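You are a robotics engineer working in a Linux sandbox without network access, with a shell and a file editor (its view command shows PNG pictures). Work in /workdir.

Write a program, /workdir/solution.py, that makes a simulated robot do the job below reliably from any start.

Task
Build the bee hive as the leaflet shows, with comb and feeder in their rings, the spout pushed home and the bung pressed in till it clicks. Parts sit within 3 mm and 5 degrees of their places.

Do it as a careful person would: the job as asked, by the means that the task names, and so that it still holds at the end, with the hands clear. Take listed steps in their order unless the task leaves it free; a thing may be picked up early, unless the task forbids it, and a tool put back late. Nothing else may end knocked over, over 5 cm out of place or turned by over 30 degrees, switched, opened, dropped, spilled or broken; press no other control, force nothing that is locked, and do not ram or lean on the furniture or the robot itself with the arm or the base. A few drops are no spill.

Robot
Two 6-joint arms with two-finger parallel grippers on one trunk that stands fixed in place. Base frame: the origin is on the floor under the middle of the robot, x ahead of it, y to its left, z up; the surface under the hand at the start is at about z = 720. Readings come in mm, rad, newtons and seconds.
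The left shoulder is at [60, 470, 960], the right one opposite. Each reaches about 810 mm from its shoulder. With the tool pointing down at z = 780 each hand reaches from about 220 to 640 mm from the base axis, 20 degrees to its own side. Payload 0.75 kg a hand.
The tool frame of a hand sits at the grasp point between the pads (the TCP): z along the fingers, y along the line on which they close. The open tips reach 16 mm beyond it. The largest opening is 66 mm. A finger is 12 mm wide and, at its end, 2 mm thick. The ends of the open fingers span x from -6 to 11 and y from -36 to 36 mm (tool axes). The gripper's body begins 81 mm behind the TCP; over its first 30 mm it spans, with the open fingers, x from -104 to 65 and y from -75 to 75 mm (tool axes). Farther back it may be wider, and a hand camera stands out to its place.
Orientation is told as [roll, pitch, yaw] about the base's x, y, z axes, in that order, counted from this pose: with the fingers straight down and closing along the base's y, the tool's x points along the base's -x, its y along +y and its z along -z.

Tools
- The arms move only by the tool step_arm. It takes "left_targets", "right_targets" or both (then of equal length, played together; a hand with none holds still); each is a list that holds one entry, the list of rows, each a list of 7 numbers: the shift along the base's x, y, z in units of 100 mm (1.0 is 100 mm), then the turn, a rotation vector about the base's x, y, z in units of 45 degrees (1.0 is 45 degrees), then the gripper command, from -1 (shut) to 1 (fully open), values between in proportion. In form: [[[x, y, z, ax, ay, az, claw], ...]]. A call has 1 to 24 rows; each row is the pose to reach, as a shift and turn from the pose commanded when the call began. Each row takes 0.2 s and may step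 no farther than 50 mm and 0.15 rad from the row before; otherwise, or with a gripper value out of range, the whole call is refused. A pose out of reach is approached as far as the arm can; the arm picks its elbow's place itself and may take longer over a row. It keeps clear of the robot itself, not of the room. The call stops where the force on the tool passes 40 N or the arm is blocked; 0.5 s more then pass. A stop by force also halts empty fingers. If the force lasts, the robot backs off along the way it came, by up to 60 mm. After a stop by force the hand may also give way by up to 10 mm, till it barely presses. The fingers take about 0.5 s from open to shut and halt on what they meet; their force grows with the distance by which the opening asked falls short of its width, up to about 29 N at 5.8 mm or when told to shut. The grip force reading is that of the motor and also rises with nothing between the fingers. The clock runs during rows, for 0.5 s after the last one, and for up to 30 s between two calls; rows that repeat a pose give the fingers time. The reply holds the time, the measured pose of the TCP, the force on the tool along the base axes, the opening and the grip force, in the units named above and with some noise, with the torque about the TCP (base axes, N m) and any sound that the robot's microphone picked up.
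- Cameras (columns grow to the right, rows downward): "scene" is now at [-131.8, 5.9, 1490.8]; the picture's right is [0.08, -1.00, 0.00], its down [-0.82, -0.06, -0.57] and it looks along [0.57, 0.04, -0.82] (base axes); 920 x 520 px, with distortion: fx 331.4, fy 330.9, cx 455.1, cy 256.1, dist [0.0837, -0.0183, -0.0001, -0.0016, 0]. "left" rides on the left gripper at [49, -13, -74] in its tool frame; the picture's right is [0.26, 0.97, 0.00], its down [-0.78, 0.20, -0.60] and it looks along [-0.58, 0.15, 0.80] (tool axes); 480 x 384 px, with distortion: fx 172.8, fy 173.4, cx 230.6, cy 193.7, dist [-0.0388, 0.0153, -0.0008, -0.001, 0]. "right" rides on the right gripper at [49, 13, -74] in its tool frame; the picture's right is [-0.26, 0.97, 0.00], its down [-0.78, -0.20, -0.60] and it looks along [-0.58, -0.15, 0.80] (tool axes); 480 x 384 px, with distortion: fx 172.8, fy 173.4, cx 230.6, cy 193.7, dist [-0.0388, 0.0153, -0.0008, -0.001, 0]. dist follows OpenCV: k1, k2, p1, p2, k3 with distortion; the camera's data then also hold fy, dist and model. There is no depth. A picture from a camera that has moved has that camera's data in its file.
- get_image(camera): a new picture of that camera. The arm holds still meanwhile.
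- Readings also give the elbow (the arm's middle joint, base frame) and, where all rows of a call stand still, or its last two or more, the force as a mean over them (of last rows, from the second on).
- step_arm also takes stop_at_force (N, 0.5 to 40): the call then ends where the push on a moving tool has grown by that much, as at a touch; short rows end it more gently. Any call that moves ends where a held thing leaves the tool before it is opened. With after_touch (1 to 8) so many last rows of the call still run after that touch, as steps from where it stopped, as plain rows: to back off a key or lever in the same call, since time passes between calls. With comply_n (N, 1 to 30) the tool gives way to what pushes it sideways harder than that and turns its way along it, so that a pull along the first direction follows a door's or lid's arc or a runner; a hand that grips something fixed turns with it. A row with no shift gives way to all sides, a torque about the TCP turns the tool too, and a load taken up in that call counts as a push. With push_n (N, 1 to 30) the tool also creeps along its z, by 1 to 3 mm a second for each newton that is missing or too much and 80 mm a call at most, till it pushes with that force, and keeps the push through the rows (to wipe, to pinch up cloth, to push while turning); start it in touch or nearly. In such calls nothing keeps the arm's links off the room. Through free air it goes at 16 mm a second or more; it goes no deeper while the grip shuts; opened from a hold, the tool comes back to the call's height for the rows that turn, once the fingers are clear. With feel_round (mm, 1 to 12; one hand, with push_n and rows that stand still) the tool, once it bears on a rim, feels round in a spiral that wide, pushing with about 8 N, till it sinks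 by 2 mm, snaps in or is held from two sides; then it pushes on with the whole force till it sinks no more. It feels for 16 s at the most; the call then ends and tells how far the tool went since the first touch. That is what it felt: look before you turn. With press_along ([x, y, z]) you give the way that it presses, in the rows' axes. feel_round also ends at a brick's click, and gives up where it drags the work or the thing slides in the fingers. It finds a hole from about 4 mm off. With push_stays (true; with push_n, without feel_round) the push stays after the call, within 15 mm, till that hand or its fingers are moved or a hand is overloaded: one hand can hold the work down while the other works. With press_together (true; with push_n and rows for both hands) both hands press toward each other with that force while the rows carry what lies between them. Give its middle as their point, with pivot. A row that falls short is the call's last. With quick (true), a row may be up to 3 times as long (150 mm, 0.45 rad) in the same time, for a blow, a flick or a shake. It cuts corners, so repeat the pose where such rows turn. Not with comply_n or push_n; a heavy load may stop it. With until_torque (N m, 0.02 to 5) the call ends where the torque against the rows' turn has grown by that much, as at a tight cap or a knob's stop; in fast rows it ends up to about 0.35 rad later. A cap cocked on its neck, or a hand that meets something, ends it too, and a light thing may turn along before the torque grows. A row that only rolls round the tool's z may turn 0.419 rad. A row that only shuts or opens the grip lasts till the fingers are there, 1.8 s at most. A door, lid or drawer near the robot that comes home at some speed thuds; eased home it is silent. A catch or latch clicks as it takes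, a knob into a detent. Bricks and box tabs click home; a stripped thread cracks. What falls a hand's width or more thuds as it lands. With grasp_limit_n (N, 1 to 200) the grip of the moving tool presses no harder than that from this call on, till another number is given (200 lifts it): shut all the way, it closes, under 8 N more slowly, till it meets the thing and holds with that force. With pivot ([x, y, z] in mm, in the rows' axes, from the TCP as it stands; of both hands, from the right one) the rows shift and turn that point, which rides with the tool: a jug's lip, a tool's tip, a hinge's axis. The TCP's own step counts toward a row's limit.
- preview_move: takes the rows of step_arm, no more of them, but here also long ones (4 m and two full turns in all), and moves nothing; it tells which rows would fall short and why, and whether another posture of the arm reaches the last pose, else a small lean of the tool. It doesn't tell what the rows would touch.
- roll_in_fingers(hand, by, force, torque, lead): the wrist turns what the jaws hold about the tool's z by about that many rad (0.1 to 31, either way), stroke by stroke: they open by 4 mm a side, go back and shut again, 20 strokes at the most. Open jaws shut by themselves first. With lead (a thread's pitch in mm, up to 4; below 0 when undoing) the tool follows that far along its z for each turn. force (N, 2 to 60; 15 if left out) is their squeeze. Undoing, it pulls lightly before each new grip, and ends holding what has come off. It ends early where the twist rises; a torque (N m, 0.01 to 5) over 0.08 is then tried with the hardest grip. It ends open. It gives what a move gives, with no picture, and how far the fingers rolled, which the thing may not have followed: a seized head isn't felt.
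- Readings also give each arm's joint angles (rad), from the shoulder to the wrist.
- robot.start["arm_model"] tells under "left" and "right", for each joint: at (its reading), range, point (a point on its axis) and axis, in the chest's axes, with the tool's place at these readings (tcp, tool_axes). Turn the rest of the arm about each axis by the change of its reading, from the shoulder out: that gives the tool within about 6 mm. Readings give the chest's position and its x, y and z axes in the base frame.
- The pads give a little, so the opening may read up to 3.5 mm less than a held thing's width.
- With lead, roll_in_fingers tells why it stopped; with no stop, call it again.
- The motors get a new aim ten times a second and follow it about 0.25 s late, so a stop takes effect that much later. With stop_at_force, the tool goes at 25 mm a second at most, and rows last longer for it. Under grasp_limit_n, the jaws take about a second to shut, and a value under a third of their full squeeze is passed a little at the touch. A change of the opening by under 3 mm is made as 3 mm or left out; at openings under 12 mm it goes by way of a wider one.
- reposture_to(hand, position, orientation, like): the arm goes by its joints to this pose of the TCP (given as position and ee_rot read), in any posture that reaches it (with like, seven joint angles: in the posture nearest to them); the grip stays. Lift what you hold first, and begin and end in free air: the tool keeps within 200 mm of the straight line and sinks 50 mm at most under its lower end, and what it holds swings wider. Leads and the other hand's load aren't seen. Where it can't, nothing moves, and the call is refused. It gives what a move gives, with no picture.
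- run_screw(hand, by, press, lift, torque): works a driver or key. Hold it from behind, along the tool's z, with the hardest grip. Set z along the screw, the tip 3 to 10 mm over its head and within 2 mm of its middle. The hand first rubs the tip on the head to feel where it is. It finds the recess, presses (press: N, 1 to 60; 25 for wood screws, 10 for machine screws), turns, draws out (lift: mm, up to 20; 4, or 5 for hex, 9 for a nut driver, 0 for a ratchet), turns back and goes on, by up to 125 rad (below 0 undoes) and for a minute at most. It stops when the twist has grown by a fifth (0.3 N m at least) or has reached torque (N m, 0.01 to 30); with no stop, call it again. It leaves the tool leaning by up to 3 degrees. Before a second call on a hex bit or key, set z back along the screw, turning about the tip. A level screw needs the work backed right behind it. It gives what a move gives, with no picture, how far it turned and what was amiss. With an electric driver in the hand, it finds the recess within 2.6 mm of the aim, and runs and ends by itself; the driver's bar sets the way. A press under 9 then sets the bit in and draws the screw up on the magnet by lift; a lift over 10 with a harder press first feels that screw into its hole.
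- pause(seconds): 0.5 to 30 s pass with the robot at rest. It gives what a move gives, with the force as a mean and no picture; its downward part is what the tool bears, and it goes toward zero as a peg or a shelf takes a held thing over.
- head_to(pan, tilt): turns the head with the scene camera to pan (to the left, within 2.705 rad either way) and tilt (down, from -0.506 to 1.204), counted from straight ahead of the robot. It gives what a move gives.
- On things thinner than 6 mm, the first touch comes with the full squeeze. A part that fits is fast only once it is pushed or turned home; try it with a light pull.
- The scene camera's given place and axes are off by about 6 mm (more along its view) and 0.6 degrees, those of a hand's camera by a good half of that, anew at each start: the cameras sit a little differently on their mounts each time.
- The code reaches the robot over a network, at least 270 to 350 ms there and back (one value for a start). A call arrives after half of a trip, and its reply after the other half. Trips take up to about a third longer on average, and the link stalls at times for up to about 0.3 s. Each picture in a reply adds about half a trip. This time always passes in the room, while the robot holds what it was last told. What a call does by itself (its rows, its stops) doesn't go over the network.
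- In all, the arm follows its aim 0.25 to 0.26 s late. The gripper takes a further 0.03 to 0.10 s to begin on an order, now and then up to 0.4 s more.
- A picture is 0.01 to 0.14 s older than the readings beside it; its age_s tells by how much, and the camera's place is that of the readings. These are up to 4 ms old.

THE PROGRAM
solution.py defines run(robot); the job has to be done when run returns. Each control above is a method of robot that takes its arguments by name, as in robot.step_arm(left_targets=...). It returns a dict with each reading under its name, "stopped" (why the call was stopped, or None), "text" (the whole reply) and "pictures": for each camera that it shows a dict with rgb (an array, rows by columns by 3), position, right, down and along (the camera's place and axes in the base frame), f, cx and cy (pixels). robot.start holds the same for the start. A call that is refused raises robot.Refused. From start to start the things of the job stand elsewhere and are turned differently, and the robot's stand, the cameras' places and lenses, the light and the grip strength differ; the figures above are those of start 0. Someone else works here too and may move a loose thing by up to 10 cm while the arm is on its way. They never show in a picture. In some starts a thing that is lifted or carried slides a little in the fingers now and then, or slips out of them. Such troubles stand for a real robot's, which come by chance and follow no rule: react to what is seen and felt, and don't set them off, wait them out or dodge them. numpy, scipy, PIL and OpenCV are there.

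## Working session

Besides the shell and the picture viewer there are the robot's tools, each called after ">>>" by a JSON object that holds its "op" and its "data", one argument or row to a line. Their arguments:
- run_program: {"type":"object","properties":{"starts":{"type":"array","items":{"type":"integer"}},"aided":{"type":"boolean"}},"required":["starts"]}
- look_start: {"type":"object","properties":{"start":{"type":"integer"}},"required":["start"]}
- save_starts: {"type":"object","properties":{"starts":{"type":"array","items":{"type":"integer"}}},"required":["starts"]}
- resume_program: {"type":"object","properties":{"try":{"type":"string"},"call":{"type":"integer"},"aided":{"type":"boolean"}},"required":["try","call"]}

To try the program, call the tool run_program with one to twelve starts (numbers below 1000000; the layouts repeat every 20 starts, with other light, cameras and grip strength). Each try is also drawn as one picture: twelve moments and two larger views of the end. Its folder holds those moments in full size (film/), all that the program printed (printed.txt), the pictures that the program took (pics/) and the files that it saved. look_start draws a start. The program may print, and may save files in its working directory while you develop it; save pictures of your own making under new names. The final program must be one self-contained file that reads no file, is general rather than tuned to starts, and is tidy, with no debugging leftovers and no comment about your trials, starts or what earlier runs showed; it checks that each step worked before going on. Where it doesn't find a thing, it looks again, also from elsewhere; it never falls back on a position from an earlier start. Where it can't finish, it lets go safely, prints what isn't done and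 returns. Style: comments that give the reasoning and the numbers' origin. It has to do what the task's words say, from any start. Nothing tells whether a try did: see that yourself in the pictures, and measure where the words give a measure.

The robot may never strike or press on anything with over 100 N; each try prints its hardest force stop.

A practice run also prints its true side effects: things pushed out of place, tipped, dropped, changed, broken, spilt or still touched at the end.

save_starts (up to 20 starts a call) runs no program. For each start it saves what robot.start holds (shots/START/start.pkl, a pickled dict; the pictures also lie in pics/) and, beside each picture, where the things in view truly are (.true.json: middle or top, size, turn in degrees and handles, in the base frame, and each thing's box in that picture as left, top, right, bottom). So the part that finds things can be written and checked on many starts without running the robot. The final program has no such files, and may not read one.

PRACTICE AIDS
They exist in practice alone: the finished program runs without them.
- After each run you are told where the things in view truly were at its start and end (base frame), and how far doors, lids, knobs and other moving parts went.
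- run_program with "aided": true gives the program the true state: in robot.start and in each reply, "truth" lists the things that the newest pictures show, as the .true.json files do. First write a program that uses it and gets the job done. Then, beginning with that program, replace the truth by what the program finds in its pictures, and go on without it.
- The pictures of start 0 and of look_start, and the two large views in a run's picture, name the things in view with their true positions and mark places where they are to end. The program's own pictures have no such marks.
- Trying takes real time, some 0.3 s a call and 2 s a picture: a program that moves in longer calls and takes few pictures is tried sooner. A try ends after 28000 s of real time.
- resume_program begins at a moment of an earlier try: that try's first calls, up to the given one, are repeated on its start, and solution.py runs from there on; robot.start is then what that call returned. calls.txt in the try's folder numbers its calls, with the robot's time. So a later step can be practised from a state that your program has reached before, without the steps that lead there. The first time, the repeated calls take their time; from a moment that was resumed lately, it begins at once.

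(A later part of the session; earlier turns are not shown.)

```bash
cd /workdir/dev; cat > t.py <<'EOF'
from ed import *
sub('g_job.py','''        keep_off = [*keep_off, world.pose('floor')[:3, 3]]
''','''        keep_off = [*keep_off, *np.linspace(world.pose('floor')[:3, 3], site, 4)]
''')
EOF
python3 t.py; cat > k51.py <<'EOF'
from lib import *
j=job_at('039_start312',1,-1); w=j.world; name='feeder'
site=j.site(); way=np.linspace(apply(w.pose('floor'),SHAPES['floor'].centre),site[:3,3],8); keep=np.vstack([way,apply(site,-45*Y)])
ways=grasps(name)
for rest in SHAPES[name].rests:
    t=time.time(); pl=[j.plan(name,ways,[g for T in poses for g in alike(name,T)],25*Z) for poses in itertools.islice(j.free_places(name,keep,rest),4)]
    print([(p and (round(p.cost,1),p.side,p.goal[:3,3])) for p in pl],round(time.time()-t))
EOF
python3 k51.py; bash mock.sh | tail -22
```

```text
[None, None, None, None] 0
[(np.float64(2.1), 'right', array([ 554.36, -300.36,  743.03])), None, None, (np.float64(2.4), 'left', array([448.98, 218.52, 743.03]))] 3
[(np.float64(1.0), 'right', array([ 547.05, -286.75,  755.7 ])), (np.float64(1.0), 'right', array([ 532.05, -346.75,  755.7 ])), (np.float64(1.1), 'right', array([ 367.05, -421.75,  755.7 ])), (np.float64(2.3), 'left', array([472.05, 223.25, 755.7 ]))] 1
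0 cpu 26 sim 551 calls 198 pics 103 fee:l0 flo:l10 com:l0 blu:l10 spo:l10 spo:l10 back 0.92 blu:l10 gre:l0 yel:r30 yel:r30 fee:l10 lid:r30 bun:r30 lid:l20
1 cpu 30 sim 557 calls 205 pics 106 bun:r0 flo:r20 com:l20 blu:l0 spo:l10 spo:l10 back 0.92 blu:r10 gre:l20 yel:r10 yel:r0 fee:r40 fee:r10 lid:r10 bun:r10 lid:r20
2 cpu 23 sim 495 calls 184 pics 100 flo:r10 com:l20 blu:l0 spo:l10 spo:l10 back 0.98 blu:r10 gre:l20 yel:r10 yel:r10 fee:r30 lid:r10 bun:r20 lid:r20
3 cpu 27 sim 533 calls 196 pics 103 bun:r0 flo:r20 com:l10 blu:l10 spo:l10 spo:l10 back 0.98 blu:r10 gre:l20 yel:r10 yel:r0 fee:r10 lid:r20 bun:r20 lid:r20
4 cpu 30 sim 540 calls 205 pics 106 fee:r0 bun:r0 flo:r0 com:l20 blu:l0 spo:l10 spo:l10 back 0.83 blu:r0 gre:l20 yel:r0 yel:r10 fee:r0 lid:r0 bun:r0 lid:r10
5 cpu 26 sim 523 calls 185 pics 101 flo:l10 com:l10 blu:l0 spo:l10 spo:l10 back 0.93 blu:l10 gre:l0 yel:r20 yel:r20 fee:r30 lid:r30 bun:r30 lid:l20
6 cpu 29 sim 532 calls 198 pics 103 bun:r0 flo:r20 com:l20 blu:l0 spo:l10 spo:l10 back 0.96 blu:r10 gre:l20 yel:r10 yel:r0 fee:r10 lid:r10 bun:r10 lid:r20
7 cpu 29 sim 522 calls 190 pics 102 flo:r20 flo:r10 com:l20 blu:l20 spo:l10 spo:l10 back 0.98 blu:r10 gre:l20 yel:r10 yel:r0 fee:r10 lid:r10 bun:r20 lid:r20
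8 cpu 34 sim 580 calls 212 pics 106 bun:r0 flo:r10 com:l30 blu:l30 spo:l10 spo:l10 back 0.88 blu:r0 gre:l30 yel:r0 yel:r0 fee:r40 fee:r20 lid:r10 bun:r10 lid:r10
9 cpu 29 sim 551 calls 202 pics 105 fee:r0 flo:l40 flo:r10 com:l20 blu:l0 spo:l10 spo:l10 back 0.98 blu:l10 gre:l20 yel:r0 yel:r0 fee:r20 lid:r20 bun:r20 lid:r20
10 cpu 28 sim 555 calls 205 pics 105 fee:r0 flo:r20 flo:r10 com:l20 blu:l0 spo:l10 spo:l10 back 0.98 blu:r10 gre:l0 yel:r10 yel:r10 fee:r10 lid:r10 bun:r20 lid:r20
11 cpu 22 sim 527 calls 195 pics 103 fee:r0 flo:r30 com:l20 blu:l20 spo:l10 spo:l10 back 0.98 blu:r10 gre:l20 yel:r10 yel:r0 fee:r10 lid:r20 bun:r40 lid:r20
12 cpu 23 sim 537 calls 198 pics 103 fee:r0 flo:r30 com:l40 blu:l30 spo:l10 spo:l10 back 0.89 blu:r0 gre:l30 yel:r0 yel:r0 fee:r0 lid:r0 bun:r10 lid:r10
13 cpu 27 sim 538 calls 197 pics 104 bun:r0 flo:r0 com:l40 blu:l40 spo:l10 spo:l15 back 0.81 blu:r0 gre:l40 yel:r0 yel:r0 fee:r0 lid:r0 bun:r0 lid:r0
14 cpu 27 sim 595 calls 216 pics 109 fee:l0 bun:r30 flo:l30 com:l10 blu:l0 spo:l10 spo:l10 back 1.12 blu:l10 gre:l20 yel:r30 yel:r30 fee:l20 lid:r0 lid:r40 bun:r40 lid:l30
15 cpu 26 sim 522 calls 193 pics 103 bun:r0 flo:r10 com:l20 blu:l0 spo:l10 spo:l10 back 0.98 blu:r10 gre:l20 yel:r10 yel:r10 fee:r10 lid:r10 bun:r10 lid:r20
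16 cpu 29 sim 545 calls 195 pics 103 flo:l20 com:l0 blu:l0 spo:l10 spo:l10 back 1.12 blu:l10 gre:l0 yel:r30 yel:r30 fee:r30 lid:r50 bun:l30 lid:l10
17 cpu 31 sim 525 calls 195 pics 103 bun:r0 flo:r10 com:l30 blu:l30 spo:l10 spo:l10 back 0.90 blu:r0 gre:l30 yel:r0 yel:r10 fee:r30 lid:r0 bun:r0 lid:r10
18 cpu 27 sim 538 calls 194 pics 100 flo:r0 com:l40 blu:l40 spo:l10 spo:l15 back 0.81 blu:r0 gre:r20 yel:r0 yel:r10 fee:r10 lid:r0 bun:r20 lid:r0
19 cpu 31 sim 578 calls 216 pics 108 fee:r0 bun:r30 flo:r30 flo:r10 com:l20 blu:l0 spo:l10 spo:l10 back 0.98 blu:r10 gre:l20 yel:r10 yel:r10 fee:r10 lid:r10 bun:r20 lid:r20
```

```bash
cd /workdir; cp -r src src_035; cd dev; python3 mk.py; df -h /workdir | tail -1; du -sh /workdir/runs
```

```text
/dev/vda        252G  6.5G   75G   8% /
4.4G	/workdir/runs
```

>>> {"op": "run_program", "data": {
  "starts": [312,330,331,332,333,334,335,337,338,339,340,341],
  "aided": true
}}

```text
start 312: the program ran to its end; ended at 1019 s after 447 calls; force stops 0; side effects: none; picture: runs/040_start312/film.png
truly, at the start (base frame, mm): hive floor middle [553.0, -52.0, 738.0], turned -80.0 degrees; wax comb middle [628.0, 258.0, 744.0], turned 99.0 degrees; blue brood frame middle [412.0, 363.0, 762.0], turned 93.0 degrees; entrance spout middle [425.0, 120.0, 739.0], turned -91.0 degrees; green riser frame middle [587.0, 113.0, 756.0], turned -91.0 degrees; yellow honey frame middle [402.0, -293.0, 753.0], turned 161.0 degrees; yellow honey frame middle [398.0, -559.0, 753.0], turned 87.0 degrees; orange feeder middle [366.0, -121.0, 734.0], turned 28.0 degrees; hive lid middle [563.0, -482.0, 744.0], turned -90.0 degrees; cork bung middle [565.0, -191.0, 734.0], turned -162.0 degrees; honey board middle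 [487.0, -403.0, 735.0], turned -90.0 degrees; brood board middle [513.0, 194.0, 735.0], turned -91.0 degrees; corn mill crank middle [510.0, -779.0, 905.0], turned to -0.0 degrees (shut 0.0, open 360.0)
truly, at the end (base frame, mm): hive floor middle [407.0, -98.0, 738.0], turned -149.0 degrees; blue brood frame middle [415.0, -111.0, 781.0], turned -149.0 degrees; entrance spout middle [380.0, -52.0, 768.0], turned -149.0 degrees; green riser frame middle [415.0, -111.0, 834.0], turned -149.0 degrees; yellow honey frame middle [416.0, -111.0, 876.0], turned -149.0 degrees; yellow honey frame middle [416.0, -110.0, 916.0], turned -149.0 degrees; hive lid middle [417.0, -110.0, 947.0], turned 31.0 degrees; cork bung middle [417.0, -110.0, 949.0], turned -159.0 degrees; corn mill crank middle [510.0, -779.0, 905.0], turned to -0.0 degrees (shut 0.0, open 360.0); honey board middle [487.0, -403.0, 735.0], turned -90.0 degrees
truly, parts that move: corn mill crank turns from 0 (shut) to 360 (open) degrees: -0 at the start, -0 to -0 on the way, -0 at the end
Setback: the blue frame does not go into its place
The hive is built.
real 1203 s, cpu 82 s, calls 447 | [446]   miss bung [ 0.1 -0.  -0.4] 0.11

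start 330: the program ran to its end; ended at 921 s after 417 calls; force stops 0; side effects: none; picture: runs/040_start330/film.png
truly, at the start (base frame, mm): hive floor middle [489.0, -2.0, 738.0], turned 86.0 degrees; wax comb middle [579.0, 328.0, 744.0], turned 156.0 degrees; blue brood frame middle [411.0, 319.0, 763.0], turned 11.0 degrees; entrance spout middle [400.0, 193.0, 739.0], turned -90.0 degrees; green riser frame middle [523.0, 153.0, 756.0], turned -180.0 degrees; yellow honey frame middle [565.0, -234.0, 753.0], turned -88.0 degrees; yellow honey frame middle [379.0, -440.0, 753.0], turned 86.0 degrees; orange feeder middle [326.0, -67.0, 734.0], turned -73.0 degrees; hive lid middle [570.0, -394.0, 744.0], turned -88.0 degrees; cork bung middle [382.0, -187.0, 742.0], turned 116.0 degrees; honey board middle [492.0, -316.0, 735.0], turned -88.0 degrees; brood board middle [487.0, 269.0, 735.0], turned -90.0 degrees; corn mill crank middle [510.0, -729.0, 905.0], turned to -0.0 degrees (shut 0.0, open 360.0)
truly, at the end (base frame, mm): hive floor middle [403.0, -16.0, 738.0], turned -145.0 degrees; blue brood frame middle [411.0, -29.0, 781.0], turned -145.0 degrees; entrance spout middle [372.0, 27.0, 768.0], turned -145.0 degrees; green riser frame middle [410.0, -29.0, 834.0], turned -145.0 degrees; yellow honey frame middle [410.0, -29.0, 876.0], turned 35.0 degrees; yellow honey frame middle [410.0, -29.0, 916.0], turned -145.0 degrees; hive lid middle [411.0, -29.0, 947.0], turned 35.0 degrees; cork bung middle [411.0, -29.0, 949.0], turned 37.0 degrees; corn mill crank middle [510.0, -729.0, 905.0], turned to -0.0 degrees (shut 0.0, open 360.0)
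truly, parts that move: corn mill crank turns from 0 (shut) to 360 (open) degrees: -0 at the start, -0 to -0 on the way, -0 at the end
Setback: the right arm stopped in row 9 (right hand): the held thing left the tool; the commanded pose is now the measured one
The hive is built.
real 1113 s, cpu 75 s, calls 417 | [416]   miss bung [-0.   0.  -0.5] 0.15

start 331: the program ran to its end; ended at 876 s after 391 calls; force stops 0; side effects: none; picture: runs/040_start331/film.png
truly, at the start (base frame, mm): hive floor middle [549.0, -8.0, 738.0], turned 87.0 degrees; wax comb middle [592.0, 303.0, 744.0], turned 57.0 degrees; blue brood frame middle [536.0, 427.0, 761.0], turned -85.0 degrees; entrance spout middle [422.0, 162.0, 739.0], turned -85.0 degrees; green riser frame middle [584.0, 171.0, 756.0], turned -85.0 degrees; yellow honey frame middle [506.0, -248.0, 753.0], turned 179.0 degrees; yellow honey frame middle [413.0, -403.0, 753.0], turned -88.0 degrees; orange feeder middle [417.0, -86.0, 734.0], turned 120.0 degrees; hive lid middle [572.0, -489.0, 742.0], turned -10.0 degrees; cork bung middle [636.0, -129.0, 734.0], turned 94.0 degrees; brood board middle [502.0, 244.0, 735.0], turned -85.0 degrees; honey board middle [494.0, -320.0, 735.0], turned -88.0 degrees
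truly, at the end (base frame, mm): hive floor middle [408.0, -27.0, 738.0], turned -147.0 degrees; blue brood frame middle [416.0, -40.0, 781.0], turned -147.0 degrees; entrance spout middle [379.0, 17.0, 768.0], turned -147.0 degrees; green riser frame middle [416.0, -40.0, 834.0], turned -147.0 degrees; yellow honey frame middle [416.0, -40.0, 916.0], turned -147.0 degrees; yellow honey frame middle [415.0, -40.0, 876.0], turned 33.0 degrees; hive lid middle [416.0, -41.0, 947.0], turned 33.0 degrees; cork bung middle [416.0, -41.0, 949.0], turned 91.0 degrees; corn mill crank middle [510.0, -729.0, 905.0], turned to -0.0 degrees (shut 0.0, open 360.0); honey board middle [494.0, -320.0, 735.0], turned -88.0 degrees
truly, parts that move: corn mill crank turns from 0 (shut) to 360 (open) degrees: -0 at the start, -0 to -0 on the way, -0 at the end
Setback: the left arm stopped in row 6 (left hand): the held thing left the tool; the commanded pose is now the measured one
The hive is built.
real 1027 s, cpu 79 s, calls 391 | [390]   miss bung [-0.1  0.3 -0.6] 0.34

start 332: the program ran to its end; ended at 824 s after 376 calls; force stops 0; side effects: none; picture: runs/040_start332/film.png
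truly, at the start (base frame, mm): hive floor middle [553.0, -52.0, 738.0], turned -80.0 degrees; wax comb middle [628.0, 259.0, 744.0], turned 99.0 degrees; blue brood frame middle [411.0, 363.0, 762.0], turned 93.0 degrees; entrance spout middle [425.0, 121.0, 739.0], turned -91.0 degrees; green riser frame middle [587.0, 113.0, 756.0], turned -91.0 degrees; yellow honey frame middle [402.0, -293.0, 753.0], turned 161.0 degrees; yellow honey frame middle [398.0, -559.0, 753.0], turned 87.0 degrees; orange feeder middle [366.0, -121.0, 734.0], turned 28.0 degrees; hive lid middle [563.0, -482.0, 744.0], turned -90.0 degrees; cork bung middle [565.0, -191.0, 734.0], turned -162.0 degrees; brood board middle [513.0, 194.0, 735.0], turned -91.0 degrees; honey board middle [488.0, -402.0, 735.0], turned -90.0 degrees
truly, at the end (base frame, mm): hive floor middle [409.0, -89.0, 738.0], turned -150.0 degrees; blue brood frame middle [417.0, -102.0, 781.0], turned -150.0 degrees; entrance spout middle [383.0, -43.0, 768.0], turned -150.0 degrees; green riser frame middle [418.0, -101.0, 834.0], turned -150.0 degrees; yellow honey frame middle [418.0, -101.0, 876.0], turned -150.0 degrees; yellow honey frame middle [419.0, -102.0, 916.0], turned -150.0 degrees; hive lid middle [419.0, -102.0, 947.0], turned 30.0 degrees; cork bung middle [419.0, -102.0, 949.0], turned -161.0 degrees; corn mill crank middle [510.0, -779.0, 905.0], turned to -0.0 degrees (shut 0.0, open 360.0); honey board middle [488.0, -402.0, 735.0], turned -90.0 degrees
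truly, parts that move: corn mill crank turns from 0 (shut) to 360 (open) degrees: -0 at the start, -0 to -0 on the way, -0 at the end
The hive is built.
real 985 s, cpu 68 s, calls 376 | [375]   miss bung [ 0.   0.1 -0.2] 0.24

start 333: the program ran to its end; ended at 2189 s after 591 calls; force stops 1, the hardest at 40 N; side effects: hive bung on the floor; picture: runs/040_start333/film.png
truly, at the start (base frame, mm): hive floor middle [413.0, -176.0, 738.0], turned 90.0 degrees; wax comb middle [523.0, 247.0, 744.0], turned -92.0 degrees; blue brood frame middle [341.0, 245.0, 763.0], turned -70.0 degrees; entrance spout middle [364.0, 49.0, 739.0], turned -88.0 degrees; green riser frame middle [526.0, 50.0, 756.0], turned -88.0 degrees; yellow honey frame middle [494.0, -349.0, 753.0], turned -84.0 degrees; yellow honey frame middle [351.0, -580.0, 753.0], turned 119.0 degrees; orange feeder middle [389.0, -382.0, 742.0], turned -119.0 degrees; hive lid middle [511.0, -508.0, 744.0], turned -84.0 degrees; cork bung middle [297.0, -143.0, 734.0], turned 76.0 degrees; honey board middle [428.0, -436.0, 735.0], turned -84.0 degrees; brood board middle [449.0, 127.0, 735.0], turned -88.0 degrees; corn mill crank middle [460.0, -829.0, 905.0], turned to -0.0 degrees (shut 0.0, open 360.0)
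truly, at the end (base frame, mm): hive floor middle [350.0, -135.0, 738.0], turned -152.0 degrees; blue brood frame middle [358.0, -148.0, 781.0], turned -152.0 degrees; entrance spout middle [326.0, -88.0, 768.0], turned -152.0 degrees; green riser frame middle [358.0, -148.0, 834.0], turned -152.0 degrees; yellow honey frame middle [358.0, -147.0, 916.0], turned 28.0 degrees; yellow honey frame middle [358.0, -147.0, 876.0], turned -152.0 degrees; hive lid middle [359.0, -147.0, 947.0], turned 29.0 degrees; honey board middle [428.0, -436.0, 735.0], turned -84.0 degrees; corn mill crank middle [460.0, -829.0, 905.0], turned to -0.0 degrees (shut 0.0, open 360.0)
truly, parts that move: corn mill crank turns from 0 (shut) to 360 (open) degrees: -0 at the start, -0 to -0 on the way, -0 at the end; mailer right inner wall turns from 90 (shut) to 0 (open) degrees: 0 at the start, 0 to 0 on the way, 0 at the end; mailer right outer wall turns from 90 (shut) to 0 (open) degrees: 0 at the start, 0 to 0 on the way, 0 at the end
Setback: the bung is not where it was
Setback: the right arm stopped in row 1 (right hand): the force on the tool passed its limit at 40 N (the readings are from after the stop); the commanded pose is now the measured one
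Setback: the second yellow frame slips from the fingers
Setback: the right arm stopped in row 6 (right hand): the held thing left the tool; the commanded pose is now the measured one
Setback: the right arm stopped in row 6 (right hand): the held thing left the tool; the commanded pose is now the measured one
Setback: the right arm stopped in row 9 (right hand): the held thing left the tool; the commanded pose is now the measured one
Setback: the bung is nowhere to be seen
Setback: the bung is nowhere to be seen
Setback: the bung is nowhere to be seen
Setback: the bung is nowhere to be seen
Setback: the bung is not where it was
Not done: the bung
real 2685 s, cpu 927 s, calls 591 | [590] SETBACK the bung is not where it was

start 334: the program ran to its end; ended at 881 s after 377 calls; force stops 0; side effects: none; picture: runs/040_start334/film.png
truly, at the start (base frame, mm): hive floor middle [511.0, 11.0, 738.0], turned 142.0 degrees; wax comb middle [615.0, 410.0, 744.0], turned -91.0 degrees; blue brood frame middle [491.0, 430.0, 763.0], turned 74.0 degrees; entrance spout middle [450.0, 258.0, 739.0], turned -91.0 degrees; green riser frame middle [605.0, 220.0, 756.0], turned 85.0 degrees; yellow honey frame middle [492.0, -217.0, 753.0], turned -36.0 degrees; yellow honey frame middle [431.0, -408.0, 753.0], turned -139.0 degrees; orange feeder middle [373.0, 30.0, 734.0], turned 90.0 degrees; hive lid middle [625.0, -426.0, 743.0], turned 11.0 degrees; cork bung middle [374.0, 86.0, 734.0], turned 54.0 degrees; honey board middle [545.0, -265.0, 735.0], turned -90.0 degrees; brood board middle [539.0, 332.0, 735.0], turned -91.0 degrees; corn mill crank middle [560.0, -679.0, 905.0], turned to -0.0 degrees (shut 0.0, open 360.0)
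truly, at the end (base frame, mm): hive floor middle [447.0, 43.0, 738.0], turned -145.0 degrees; blue brood frame middle [456.0, 31.0, 781.0], turned -145.0 degrees; entrance spout middle [417.0, 87.0, 768.0], turned -145.0 degrees; green riser frame middle [456.0, 30.0, 834.0], turned 35.0 degrees; yellow honey frame middle [456.0, 30.0, 916.0], turned 35.0 degrees; yellow honey frame middle [456.0, 30.0, 876.0], turned 35.0 degrees; hive lid middle [456.0, 29.0, 947.0], turned 35.0 degrees; cork bung middle [456.0, 29.0, 949.0], turned 115.0 degrees; corn mill crank middle [560.0, -679.0, 905.0], turned to -0.0 degrees (shut 0.0, open 360.0)
truly, parts that move: corn mill crank turns from 0 (shut) to 360 (open) degrees: -0 at the start, -0 to -0 on the way, -0 at the end; mailer left inner wall turns from 90 (shut) to 0 (open) degrees: 0 at the start, 0 to 0 on the way, 0 at the end
The hive is built.
real 1022 s, cpu 75 s, calls 377 | [376]   miss bung [ 0.1  0.1 -0.4] 0.14

start 335: the program ran to its end; ended at 782 s after 353 calls; force stops 0; side effects: none; picture: runs/040_start335/film.png
truly, at the start (base frame, mm): hive floor middle [487.0, -39.0, 738.0], turned 60.0 degrees; wax comb middle [596.0, 345.0, 744.0], turned 102.0 degrees; blue brood frame middle [377.0, 354.0, 763.0], turned 82.0 degrees; entrance spout middle [413.0, 171.0, 739.0], turned -95.0 degrees; green riser frame middle [534.0, 182.0, 756.0], turned -71.0 degrees; yellow honey frame middle [569.0, -243.0, 753.0], turned -91.0 degrees; yellow honey frame middle [370.0, -353.0, 753.0], turned -20.0 degrees; orange feeder middle [368.0, -225.0, 742.0], turned 84.0 degrees; hive lid middle [566.0, -403.0, 744.0], turned -91.0 degrees; cork bung middle [343.0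, -134.0, 734.0], turned -167.0 degrees; brood board middle [505.0, 239.0, 735.0], turned -95.0 degrees; honey board middle [493.0, -322.0, 735.0], turned -91.0 degrees
truly, at the end (base frame, mm): hive floor middle [416.0, -34.0, 738.0], turned -153.0 degrees; blue brood frame middle [423.0, -47.0, 781.0], turned -153.0 degrees; entrance spout middle [391.0, 14.0, 768.0], turned -153.0 degrees; green riser frame middle [423.0, -47.0, 834.0], turned -153.0 degrees; yellow honey frame middle [422.0, -46.0, 916.0], turned 27.0 degrees; yellow honey frame middle [423.0, -46.0, 876.0], turned 27.0 degrees; hive lid middle [422.0, -46.0, 947.0], turned 27.0 degrees; cork bung middle [422.0, -46.0, 949.0], turned -125.0 degrees; corn mill crank middle [510.0, -729.0, 905.0], turned to -0.0 degrees (shut 0.0, open 360.0); honey board middle [493.0, -322.0, 735.0], turned -91.0 degrees
truly, parts that move: corn mill crank turns from 0 (shut) to 360 (open) degrees: -0 at the start, -0 to -0 on the way, -0 at the end
The hive is built.
real 936 s, cpu 70 s, calls 353 | [352]   miss bung [ 0.1  0.  -0.5] 0.11

start 337: the program ran to its end; ended at 1296 s after 361 calls; force stops 0; side effects: none; picture: runs/040_start337/film.png
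truly, at the start (base frame, mm): hive floor middle [507.0, -79.0, 738.0], turned 89.0 degrees; wax comb middle [579.0, 233.0, 744.0], turned -5.0 degrees; blue brood frame middle [472.0, 339.0, 763.0], turned 2.0 degrees; entrance spout middle [387.0, 139.0, 739.0], turned -97.0 degrees; green riser frame middle [494.0, 92.0, 756.0], turned -103.0 degrees; yellow honey frame middle [566.0, -299.0, 753.0], turned -90.0 degrees; yellow honey frame middle [386.0, -448.0, 753.0], turned -38.0 degrees; orange feeder middle [646.0, -158.0, 734.0], turned 102.0 degrees; hive lid middle [567.0, -459.0, 744.0], turned -90.0 degrees; cork bung middle [447.0, -191.0, 734.0], turned 49.0 degrees; honey board middle [491.0, -379.0, 735.0], turned -90.0 degrees; brood board middle [483.0, 204.0, 735.0], turned -97.0 degrees
truly, at the end (base frame, mm): hive floor middle [367.0, -135.0, 738.0], turned -136.0 degrees; wax comb middle [379.0, -145.0, 762.0], turned -92.0 degrees; blue brood frame middle [393.0, -128.0, 784.0], turned -137.0 degrees; entrance spout middle [346.0, -79.0, 770.0], turned -137.0 degrees; green riser frame middle [478.0, -28.0, 752.0], turned -135.0 degrees; yellow honey frame middle [566.0, -299.0, 753.0], turned -90.0 degrees; yellow honey frame middle [385.0, -449.0, 753.0], turned -38.0 degrees; orange feeder middle [646.0, -158.0, 734.0], turned 102.0 degrees; hive lid middle [567.0, -459.0, 744.0], turned -90.0 degrees; cork bung middle [446.0, -318.0, 742.0], turned 32.0 degrees; corn mill crank middle [510.0, -779.0, 905.0], turned to -0.0 degrees (shut 0.0, open 360.0); honey board middle [491.0, -380.0, 735.0], turned -90.0 degrees
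truly, parts that move: corn mill crank turns from 0 (shut) to 360 (open) degrees: -0 at the start, -0 to -0 on the way, -0 at the end
Setback: the left arm stopped in row 16 (left hand): the held thing left the tool; the commanded pose is now the measured one
Setback: the hive is not where it was
Setback: the hive is not where it was
Setback: no way to bring the green frame to its place
Setback: no way to bring the green frame to its place
Setback: no way to bring the green frame to its place
Not done: the green frame, the first yellow frame, the second yellow frame, the feeder, the lid, the bung
real 1542 s, cpu 479 s, calls 361 | [360] SETBACK no way to bring the green frame to its place

start 338: the program ran to its end; ended at 907 s after 404 calls; force stops 0; side effects: none; picture: runs/040_start338/film.png
truly, at the start (base frame, mm): hive floor middle [420.0, -157.0, 738.0], turned 106.0 degrees; wax comb middle [540.0, 239.0, 744.0], turned 83.0 degrees; blue brood frame middle [408.0, 266.0, 763.0], turned 56.0 degrees; entrance spout middle [341.0, 70.0, 739.0], turned -99.0 degrees; green riser frame middle [475.0, 32.0, 756.0], turned -1.0 degrees; yellow honey frame middle [507.0, -368.0, 753.0], turned -91.0 degrees; yellow honey frame middle [348.0, -591.0, 753.0], turned -164.0 degrees; orange feeder middle [296.0, -336.0, 742.0], turned -108.0 degrees; hive lid middle [504.0, -528.0, 744.0], turned -91.0 degrees; cork bung middle [581.0, -207.0, 734.0], turned -175.0 degrees; honey board middle [430.0, -447.0, 735.0], turned -91.0 degrees; brood board middle [439.0, 130.0, 735.0], turned -99.0 degrees
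truly, at the end (base frame, mm): hive floor middle [351.0, -158.0, 738.0], turned -153.0 degrees; blue brood frame middle [357.0, -171.0, 781.0], turned -153.0 degrees; entrance spout middle [326.0, -110.0, 768.0], turned -153.0 degrees; green riser frame middle [357.0, -171.0, 834.0], turned -153.0 degrees; yellow honey frame middle [357.0, -170.0, 916.0], turned 27.0 degrees; yellow honey frame middle [357.0, -170.0, 876.0], turned -153.0 degrees; hive lid middle [357.0, -169.0, 947.0], turned 27.0 degrees; cork bung middle [357.0, -169.0, 949.0], turned 166.0 degrees; honey board middle [430.0, -447.0, 735.0], turned -91.0 degrees; corn mill crank middle [460.0, -829.0, 905.0], turned to -0.0 degrees (shut 0.0, open 360.0)
truly, parts that move: corn mill crank turns from 0 (shut) to 360 (open) degrees: -0 at the start, -0 to -0 on the way, -0 at the end
The hive is built.
real 1092 s, cpu 73 s, calls 404 | [403]   miss bung [-0.2  0.1 -0.2] 0.24

start 339: the program ran to its end; ended at 870 s after 384 calls; force stops 0; side effects: none; picture: runs/040_start339/film.png
truly, at the start (base frame, mm): hive floor middle [541.0, 11.0, 738.0], turned 91.0 degrees; wax comb middle [598.0, 307.0, 744.0], turned -166.0 degrees; blue brood frame middle [427.0, 382.0, 763.0], turned -18.0 degrees; entrance spout middle [399.0, 187.0, 739.0], turned -93.0 degrees; green riser frame middle [561.0, 174.0, 756.0], turned -93.0 degrees; yellow honey frame middle [570.0, -235.0, 753.0], turned -90.0 degrees; yellow honey frame middle [382.0, -481.0, 752.0], turned 134.0 degrees; orange feeder middle [423.0, -94.0, 734.0], turned 43.0 degrees; hive lid middle [569.0, -420.0, 744.0], turned -179.0 degrees; cork bung middle [587.0, -97.0, 734.0], turned 142.0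 degrees; honey board middle [495.0, -315.0, 735.0], turned -90.0 degrees; brood board middle [490.0, 257.0, 735.0], turned -93.0 degrees
truly, at the end (base frame, mm): hive floor middle [402.0, -15.0, 738.0], turned -144.0 degrees; blue brood frame middle [411.0, -27.0, 781.0], turned -145.0 degrees; entrance spout middle [372.0, 29.0, 768.0], turned -145.0 degrees; green riser frame middle [411.0, -27.0, 834.0], turned -145.0 degrees; yellow honey frame middle [411.0, -27.0, 876.0], turned -146.0 degrees; yellow honey frame middle [411.0, -27.0, 916.0], turned -146.0 degrees; hive lid middle [411.0, -26.0, 947.0], turned -146.0 degrees; cork bung middle [411.0, -26.0, 949.0], turned 140.0 degrees; corn mill crank middle [510.0, -729.0, 905.0], turned to -0.0 degrees (shut 0.0, open 360.0); honey board middle [495.0, -315.0, 735.0], turned -90.0 degrees
truly, parts that move: corn mill crank turns from 0 (shut) to 360 (open) degrees: -0 at the start, -0 to -0 on the way, -0 at the end
The hive is built.
real 1040 s, cpu 80 s, calls 384 | [383]   miss bung [-0.  -0.1 -0.2] 0.15

start 340: the program ran to its end; ended at 1039 s after 458 calls; force stops 0; side effects: none; picture: runs/040_start340/film.png
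truly, at the start (base frame, mm): hive floor middle [509.0, 53.0, 738.0], turned 38.0 degrees; wax comb middle [582.0, 379.0, 744.0], turned 74.0 degrees; blue brood frame middle [426.0, 515.0, 762.0], turned 117.0 degrees; entrance spout middle [403.0, 266.0, 739.0], turned -92.0 degrees; green riser frame middle [565.0, 257.0, 756.0], turned -92.0 degrees; yellow honey frame middle [556.0, -146.0, 753.0], turned -89.0 degrees; yellow honey frame middle [401.0, -309.0, 753.0], turned -89.0 degrees; orange feeder middle [348.0, 22.0, 734.0], turned -127.0 degrees; hive lid middle [558.0, -346.0, 744.0], turned -101.0 degrees; cork bung middle [333.0, -184.0, 742.0], turned -111.0 degrees; honey board middle [483.0, -227.0, 735.0], turned -89.0 degrees; brood board middle [492.0, 339.0, 735.0], turned -92.0 degrees
truly, at the end (base frame, mm): hive floor middle [394.0, 67.0, 738.0], turned -133.0 degrees; blue brood frame middle [405.0, 57.0, 781.0], turned -133.0 degrees; entrance spout middle [355.0, 104.0, 768.0], turned -133.0 degrees; green riser frame middle [405.0, 58.0, 834.0], turned -133.0 degrees; yellow honey frame middle [406.0, 58.0, 876.0], turned 47.0 degrees; yellow honey frame middle [406.0, 58.0, 916.0], turned -133.0 degrees; hive lid middle [407.0, 58.0, 947.0], turned 47.0 degrees; cork bung middle [407.0, 58.0, 949.0], turned 165.0 degrees; corn mill crank middle [510.0, -629.0, 905.0], turned to -0.0 degrees (shut 0.0, open 360.0); brood board middle [492.0, 339.0, 735.0], turned -92.0 degrees
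truly, parts that move: corn mill crank turns from 0 (shut) to 360 (open) degrees: -0 at the start, -0 to -0 on the way, -0 at the end
Setback: the right arm stopped in row 6 (right hand): the held thing left the tool; the commanded pose is now the measured one
Setback: the right arm stopped in row 11 (right hand): the held thing left the tool; the commanded pose is now the measured one
The hive is built.
real 1338 s, cpu 85 s, calls 458 | [457]   miss bung [-0.   0.  -0.3] 0.04

start 341: the program ran to its end; ended at 839 s after 391 calls; force stops 0; side effects: none; picture: runs/040_start341/film.png
truly, at the start (base frame, mm): hive floor middle [513.0, -39.0, 738.0], turned -90.0 degrees; wax comb middle [577.0, 290.0, 744.0], turned 177.0 degrees; blue brood frame middle [421.0, 400.0, 761.0], turned 111.0 degrees; entrance spout middle [379.0, 148.0, 739.0], turned -91.0 degrees; green riser frame middle [513.0, 139.0, 756.0], turned 154.0 degrees; yellow honey frame middle [540.0, -197.0, 753.0], turned 88.0 degrees; yellow honey frame middle [384.0, -314.0, 753.0], turned 95.0 degrees; orange feeder middle [648.0, -96.0, 734.0], turned 117.0 degrees; hive lid middle [426.0, -479.0, 743.0], turned -82.0 degrees; cork bung middle [393.0, -95.0, 734.0], turned -122.0 degrees; brood board middle [468.0, 222.0, 735.0], turned -91.0 degrees; honey board middle [488.0, -315.0, 735.0], turned -92.0 degrees
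truly, at the end (base frame, mm): hive floor middle [394.0, -30.0, 738.0], turned -151.0 degrees; blue brood frame middle [402.0, -43.0, 781.0], turned -151.0 degrees; entrance spout middle [368.0, 16.0, 768.0], turned -151.0 degrees; green riser frame middle [402.0, -44.0, 834.0], turned -151.0 degrees; yellow honey frame middle [402.0, -44.0, 916.0], turned 29.0 degrees; yellow honey frame middle [402.0, -43.0, 876.0], turned -151.0 degrees; hive lid middle [402.0, -44.0, 947.0], turned 29.0 degrees; cork bung middle [402.0, -44.0, 949.0], turned -123.0 degrees; corn mill crank middle [510.0, -729.0, 905.0], turned to -0.0 degrees (shut 0.0, open 360.0); honey board middle [488.0, -315.0, 735.0], turned -92.0 degrees
truly, parts that move: corn mill crank turns from 0 (shut) to 360 (open) degrees: -0 at the start, -0 to -0 on the way, -0 at the end
Setback: the comb is not where it was
The hive is built.
real 991 s, cpu 87 s, calls 391 | [390]   miss bung [ 0.   0.1 -0.4] 0.34
```

```bash
cd /workdir/dev; cat n.sh; grep -n "SETBACK\|=== step" ../runs/040_start333/notes.txt | head -50; echo; grep -n "SETBACK\|=== step" ../runs/040_start337/notes.txt | head -40
```

```text
#!/bin/bash
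# n.sh RUN [a b] [all]: notes without the successful tracks
f=$(ls -d /workdir/runs/$1*)/notes.txt
if [ "$4" = all ]; then grep -v " scene " $f; else grep -v "track scene" $f | grep -v "track.* ok " | grep -v "settle.*True" | grep -v "FAIL met 0.00"; fi | awk -F'[][]' -v a=${2:-0} -v b=${3:-9999} '$2>=a && $2<=b' | sed 's/ r \[0. 0. 0.\] \[0. 0. 0.\]//' | cut -c1-150
25:[6] === step 0 survey t=9 cpu=14
38:[35] === step 1 clear_site t=106 cpu=21
52:[37] SETBACK the bung is not where it was
56:[39] === step 1 clear_site t=125 cpu=32
82:[58] === step 2 lay_floor t=189 cpu=52
93:[75] === step 3 ('comb',) t=229 cpu=54
120:[101] === step 4 ('blue frame',) t=286 cpu=59
151:[132] === step 5 ('spout',) t=349 cpu=63
204:[188] SETBACK the right arm stopped in row 1 (right hand): the force on the tool passed its limit at 40 N (the readings are from after the stop); the commanded pose is now the measured one
206:[193] === step 5 ('spout',) t=474 cpu=70
223:[212] === step 6 ('green frame',) t=520 cpu=71
254:[242] === step 7 ('first yellow frame',) t=585 cpu=76
294:[267] === step 8 ('second yellow frame',) t=636 cpu=81
303:[277] SETBACK the second yellow frame slips from the fingers
305:[279] SETBACK the right arm stopped in row 6 (right hand): the held thing left the tool; the commanded pose is now the measured one
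308:[284] === step 8 ('second yellow frame',) t=668 cpu=82
321:[296] SETBACK the right arm stopped in row 6 (right hand): the held thing left the tool; the commanded pose is now the measured one
324:[302] === step 8 ('second yellow frame',) t=708 cpu=84
355:[330] === step 9 ('feeder',) t=764 cpu=89
392:[355] === step 10 ('lid',) t=814 cpu=94
423:[385] === step 11 ('bung',) t=876 cpu=98
437:[397] SETBACK the right arm stopped in row 9 (right hand): the held thing left the tool; the commanded pose is now the measured one
440:[403] === step 11 ('bung',) t=918 cpu=103
853:[444] SETBACK the bung is nowhere to be seen
854:[445] === step 11 ('bung',) t=1193 cpu=274
1308:[486] SETBACK the bung is nowhere to be seen
1309:[487] === step 11 ('bung',) t=1480 cpu=462
1801:[534] SETBACK the bung is nowhere to be seen
1802:[535] === step 11 ('bung',) t=1823 cpu=693
2285:[582] SETBACK the bung is nowhere to be seen
2286:[583] === step 11 ('bung',) t=2132 cpu=885
2389:[590] SETBACK the bung is not where it was

25:[6] === step 0 survey t=9 cpu=14
38:[31] === step 1 clear_site t=85 cpu=21
54:[46] === step 2 lay_floor t=116 cpu=26
71:[72] === step 3 ('comb',) t=175 cpu=28
98:[99] === step 4 ('blue frame',) t=229 cpu=33
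128:[129] === step 5 ('spout',) t=292 cpu=38
188:[192] === step 6 ('green frame',) t=428 cpu=44
199:[203] SETBACK the left arm stopped in row 16 (left hand): the held thing left the tool; the commanded pose is now the measured one
202:[209] === step 6 ('green frame',) t=469 cpu=46
340:[259] SETBACK the hive is not where it was
341:[262] SETBACK the right arm does not reach so far
342:[262] SETBACK the right arm does not reach so far
343:[262] SETBACK the right arm does not reach so far
344:[262] SETBACK the right arm does not reach so far
345:[262] SETBACK the right arm does not reach so far
346:[262] SETBACK the right arm does not reach so far
347:[262] SETBACK the right arm does not reach so far
348:[262] SETBACK the right arm does not reach so far
349:[262] SETBACK the right arm does not reach so far
350:[262] SETBACK the right arm does not reach so far
351:[262] SETBACK the right arm does not reach so far
352:[262] SETBACK the right arm does not reach so far
353:[262] SETBACK the right arm does not reach so far
354:[262] SETBACK the right arm does not reach so far
355:[262] SETBACK the right arm does not reach so far
356:[262] SETBACK the right arm does not reach so far
357:[262] SETBACK the right arm does not reach so far
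358:[262] SETBACK the right arm does not reach so far
359:[262] SETBACK the right arm does not reach so far
360:[262] SETBACK the right arm does not reach so far
361:[262] SETBACK the right arm does not reach so far
362:[262] SETBACK the right arm does not reach so far
363:[262] SETBACK the right arm does not reach so far
364:[262] SETBACK the right arm does not reach so far
365:[262] SETBACK the right arm does not reach so far
366:[262] SETBACK the right arm does not reach so far
367:[262] SETBACK the right arm does not reach so far
368:[262] SETBACK the right arm does not reach so far
369:[262] SETBACK the right arm does not reach so far
370:[262] SETBACK the right arm does not reach so far
```

View /workdir/runs/040_start337/film.png

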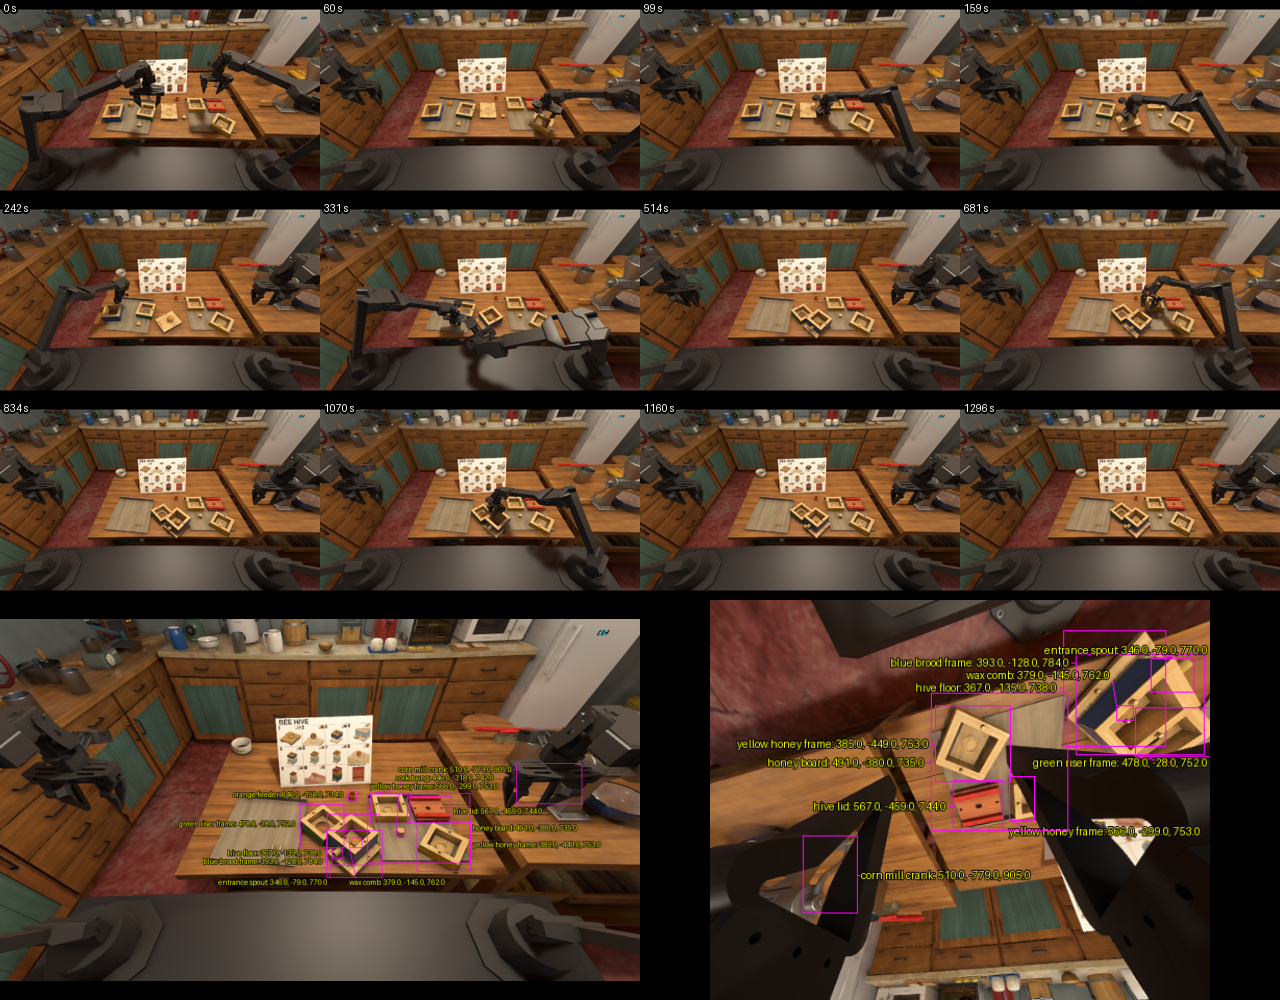

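```bash
cd /workdir/dev; ./n.sh 040_start337 192 300 | uniq -c | cut -c1-160 | awk 'NR<=60' ; ./n.sh 040_start337 255 400 | uniq -c | grep -v "track\|search" | cut -c1-160 | head -40; sed -n 200,212p ../runs/040_start337/calls.txt | cut -c1-200
```

```text
      1 [192]   search scene bung [(0.39, [453.0, -319.0, 724.0], 1), (0.38, [452.0, -318.0, 724.0], 1)]
      1 [192] === step 6 ('green frame',) t=428 cpu=44
      1 [192]   miss green frame [168.2 110.8 -78.1] 45.48
      1 [192] plan green frame left 0.01 G [54. -3. 35.] z [-0. -0. -1.] goal [499.  92. 728.]
      1 [192] plan green frame left 0.64 G [54.  1. 35.] z [-0.   -0.5  -0.87] goal [415. -91. 806.]
      1 [199] grip left (0, 200) 17.50 32.50
      1 [203] STOPPED stopped in row 16 (left hand): the held thing left the tool; the commanded pose is now the measured one
      1 [203] SETBACK the left arm stopped in row 16 (left hand): the held thing left the tool; the commanded pose is now the measured one
      1 [204]   to_go green frame [-6.7  3.1 29.5]
      1 [205] grip left (31.0,) 31.20 0.00
      1 [209] === step 6 ('green frame',) t=469 cpu=46
      1 [211]   track right blue frame FAIL met 0.18 sc 0.01 sh 0.31 chi -1
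      1 [211]   track right floor FAIL met 0.13 sc 0.01 sh 0.28 chi -1
      1 [211]   track right blue frame FAIL met 0.21 sc 0.13 sh 0.43 chi -1
      1 [211]   track right floor FAIL met 0.13 sc 0.06 sh 0.39 chi -1
      1 [211]   track right green frame FAIL met 0.20 sc 0.19 sh 0.90 chi -1
      1 [211]   search right green frame [(0.28, [397.0, -130.0, 755.0], 1), (0.27, [445.0, -40.0, 755.0], 1)]
      1 [211]   track right green frame FAIL met 0.52 sc 0.49 sh 0.81 chi 64 r [-15.8  -1.7  15.4] [ 0.  29.   1.3]
      1 [211]   track right green frame FAIL met 0.29 sc 0.30 sh 0.41 chi -1
      1 [211]   track right green frame FAIL met 0.21 sc 0.28 sh 0.77 chi -1
      1 [211]   track right green frame FAIL met 0.29 sc 0.33 sh 0.53 chi -1
      1 [211]   track right green frame FAIL met 0.21 sc 0.28 sh 0.77 chi -1
      1 [211]   track right green frame FAIL met 0.28 sc 0.12 sh 0.56 chi -1
      1 [213]   search right green frame [(0.21, [426.0, -71.0, 755.0], 1)]
      1 [213]   track right green frame FAIL met 0.14 sc 0.22 sh 0.50 chi -1
      1 [213]   track right green frame FAIL met 0.18 sc 0.19 sh 0.66 chi -1
      1 [216]   search left green frame []
      1 [218]   search scene green frame [(0.36, [395.0, -157.0, 755.0], 1), (0.35, [398.0, -157.0, 755.0], 1)]
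      1 [220]   track left blue frame FAIL met 0.12 sc 0.07 sh 0.60 chi -1
      1 [220]   track left floor FAIL met 0.15 sc 0.07 sh 0.19 chi -1
      1 [220]   track left blue frame FAIL met 0.18 sc 0.23 sh 0.55 chi -1
      1 [220]   track left floor FAIL met 0.18 sc 0.05 sh 0.20 chi -1
      1 [220]   search left green frame [(0.29, [395.0, -76.0, 811.0], 1), (0.26, [402.0, -78.0, 811.0], 1)]
      1 [220]   track left green frame FAIL met 0.22 sc 0.28 sh 0.51 chi -1
      1 [220]   track left green frame FAIL met 0.22 sc 0.27 sh 0.48 chi -1
      1 [220]   track left green frame FAIL met 0.28 sc 0.31 sh 0.50 chi -1
      1 [220]   track left green frame FAIL met 0.23 sc 0.38 sh 0.48 chi -1
      1 [220]   track left green frame FAIL met 0.28 sc 0.28 sh 0.46 chi -1
      1 [220]   track left green frame FAIL met 0.22 sc 0.20 sh 0.59 chi -1
      1 [220]   track left green frame FAIL met 0.24 sc 0.27 sh 0.52 chi -1
      1 [220]   track left green frame FAIL met 0.20 sc 0.24 sh 0.60 chi -1
      1 [223]   track right blue frame FAIL met 0.12 sc 0.10 sh 0.55 chi -1
      1 [223]   track right blue frame FAIL met 0.18 sc 0.19 sh 0.53 chi -1
      1 [223]   search right green frame [(0.21, [472.0, -108.0, 811.0], 1), (0.31, [491.0, -60.0, 755.0], 1)]
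      1 [223]   track right green frame FAIL met 0.23 sc 0.25 sh 0.48 chi -1
      1 [223]   track right green frame FAIL met 0.27 sc 0.32 sh 0.48 chi -1
      2 [223]   track right green frame FAIL met 0.33 sc 0.33 sh 0.48 chi -1
      1 [223]   track right green frame FAIL met 0.25 sc 0.27 sh 0.64 chi -1
      1 [223]   track right green frame FAIL met 0.25 sc 0.30 sh 0.71 chi -1
      1 [226]   search left green frame []
      1 [228]   search left green frame [(0.25, [484.0, -23.0, 755.0], 1)]
      1 [228]   track left green frame FAIL met 0.29 sc 0.25 sh 0.89 chi -1
      1 [230]   search left green frame []
      1 [233]   search right green frame [(0.2, [408.0, -82.0, 811.0], 1)]
      1 [233]   track right green frame FAIL met 0.24 sc 0.23 sh 0.51 chi -1
      1 [233]   track right green frame FAIL met 0.20 sc 0.23 sh 0.49 chi -1
      1 [235]   search right green frame []
      1 [237]   search right green frame [(0.24, [375.0, -160.0, 811.0], 1), (0.23, [393.0, -139.0, 811.0], 1)]
      1 [237]   track right green frame FAIL met 0.32 sc 0.32 sh 0.57 chi -1
      1 [237]   track right green frame FAIL met 0.25 sc 0.31 sh 0.57 chi -1
      1 [256] grip right (0, 200) 17.50 32.00
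      1 [259] SETBACK the hive is not where it was
     90 [262] SETBACK the right arm does not reach so far
      1 [262] SETBACK no room for the right hand there
      1 [263]   to_go green frame [51.  27.8 10.4]
      1 [264] grip right (31.0,) 30.40 0.00
      1 [267] === step 6 ('green frame',) t=793 cpu=224
      1 [305]   miss green frame [ 49.5  22.9 -36. ] 14.43
      1 [305] plan green frame right 0.18 G [-54.  -2.  35.] z [-0.   -0.17 -0.98] goal [ 385. -137.  770.]
      1 [305] plan green frame right 0.18 G [-54.   6.  33.] z [-0.   -0.34 -0.94] goal [415. -91. 806.]
      1 [314] grip right (0, 200) 17.50 31.80
      1 [317] SETBACK the hive is not where it was
     90 [320] SETBACK the right arm does not reach so far
      1 [320] SETBACK no room for the right hand there
      1 [321]   to_go green frame [43.6 22.1  9. ]
      1 [322] grip right (31.0,) 30.40 0.00
      1 [325] === step 6 ('green frame',) t=1101 cpu=382
      1 [352]   miss green frame [-35.9 -22.8 -45.6] 11.27
      1 [352] SETBACK no way to bring the green frame to its place
      1 [354] === step 6 ('green frame',) t=1261 cpu=465
      1 [356]   miss green frame [-35.  -23.3 -44.8] 11.69
      1 [356] SETBACK no way to bring the green frame to its place
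      1 [358] === step 6 ('green frame',) t=1276 cpu=471
      1 [360]   miss green frame [-34.4 -22.8 -44.3] 11.76
      1 [360] SETBACK no way to bring the green frame to its place
200 443.7 s step_arm
201 449.2 s step_arm
202 449.5 s get_image
203 454.3 s step_arm
204 455.6 s pause
205 457.2 s step_arm
206 459.2 s step_arm
207 464.3 s step_arm
208 468.7 s step_arm
209 469.0 s get_image
210 472.7 s step_arm
211 473.0 s get_image
212 488.5 s step_arm
```

```bash
cd /workdir/dev; ./n.sh 040_start333 160 212 | cut -c1-170 | head -60; ./n.sh 040_start333 385 404 | cut -c1-170 | head -30
```

```text
[164]   press left 5 [ 1.3 -1.3  1.6] [-2.49, 4.11, -2.55]
[165]   press right 8 [-0.2  0.2  0.5] [-0.31, -5.64, 0.24]
[166]   press left 13 [ 3.  -6.5  5.7] [-3.8, 9.26, -0.28]
[167]   press left 5 [ 3.9 -5.4  0.4] [-3.32, 3.54, 4.63]
[168]   press right 0 [-0.   0.7  0.5] [-0.02, -0.61, 0.74]
[169]   press left 0 [ 4.3 -5.8  0.3] [1.69, 0.28, 2.54]
[174]   track right floor FAIL met 0.20 sc 0.02 sh 0.39 chi -1
[174]   miss spout [ 0.2 -0.7  7. ] 2.24
[176]   track right floor FAIL met 0.19 sc 0.02 sh 0.38 chi -1
[177] grip left (34.0,) 33.70 0.00
[180]   track right floor FAIL met 0.24 sc 0.02 sh 0.40 chi -1
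[180]   to_go spout [ 0.3 -0.8  6.8]
[180] plan blue frame right 0.01 G [ -3. -72.  30.] z [-0.  0. -1.] goal [ 357. -146.  746.]
[188] STOPPED stopped in row 1 (right hand): the force on the tool passed its limit at 40 N (the readings are from after the stop); the commanded pose
[188] SETBACK the right arm stopped in row 1 (right hand): the force on the tool passed its limit at 40 N (the readings are from after the stop); the 
[190] grip right (59.0,) 59.40 0.00
[193] === step 5 ('spout',) t=474 cpu=70
[195]   miss spout [1.7 0.2 1.5] 1.18
[195]   to_go spout [1.7 0.2 1.5]
[195] plan blue frame right 0.41 G [ -6. -72.  29.] z [ 0.34 -0.   -0.94] goal [ 357. -145.  746.]
[205] grip right (0,) 45.20 26.70
[207] grip right (0,) 45.20 27.10
[208] grip right (57.2,) 57.40 0.10
[210]   miss spout [-0.1  0.   0.6] 0.15
[212] === step 6 ('green frame',) t=520 cpu=71
[385] === step 11 ('bung',) t=876 cpu=98
[387]   miss bung [-236.2  106.8 -207.2] 0.20
[387] plan bung right 0.02 G [-1. -4. 29.] z [ 0.03  0.17 -0.98] goal [ 296. -395.  728.]
[387] plan bung right 0.45 G [-1. -4. 29.] z [ 0.03  0.17 -0.98] goal [ 359. -144.  939.]
[393] grip right (0, 200) 26.70 26.70
[397] SOUND heard: thud, thud, thud
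[397] STOPPED stopped in row 9 (right hand): the held thing left the tool; the commanded pose is now the measured one
[397] SETBACK the right arm stopped in row 9 (right hand): the held thing left the tool; the commanded pose is now the measured one
[398]   to_go bung [-237.6  106.5    7.6]
[399] grip right (40.2,) 39.90 0.10
[403] === step 11 ('bung',) t=918 cpu=103
```

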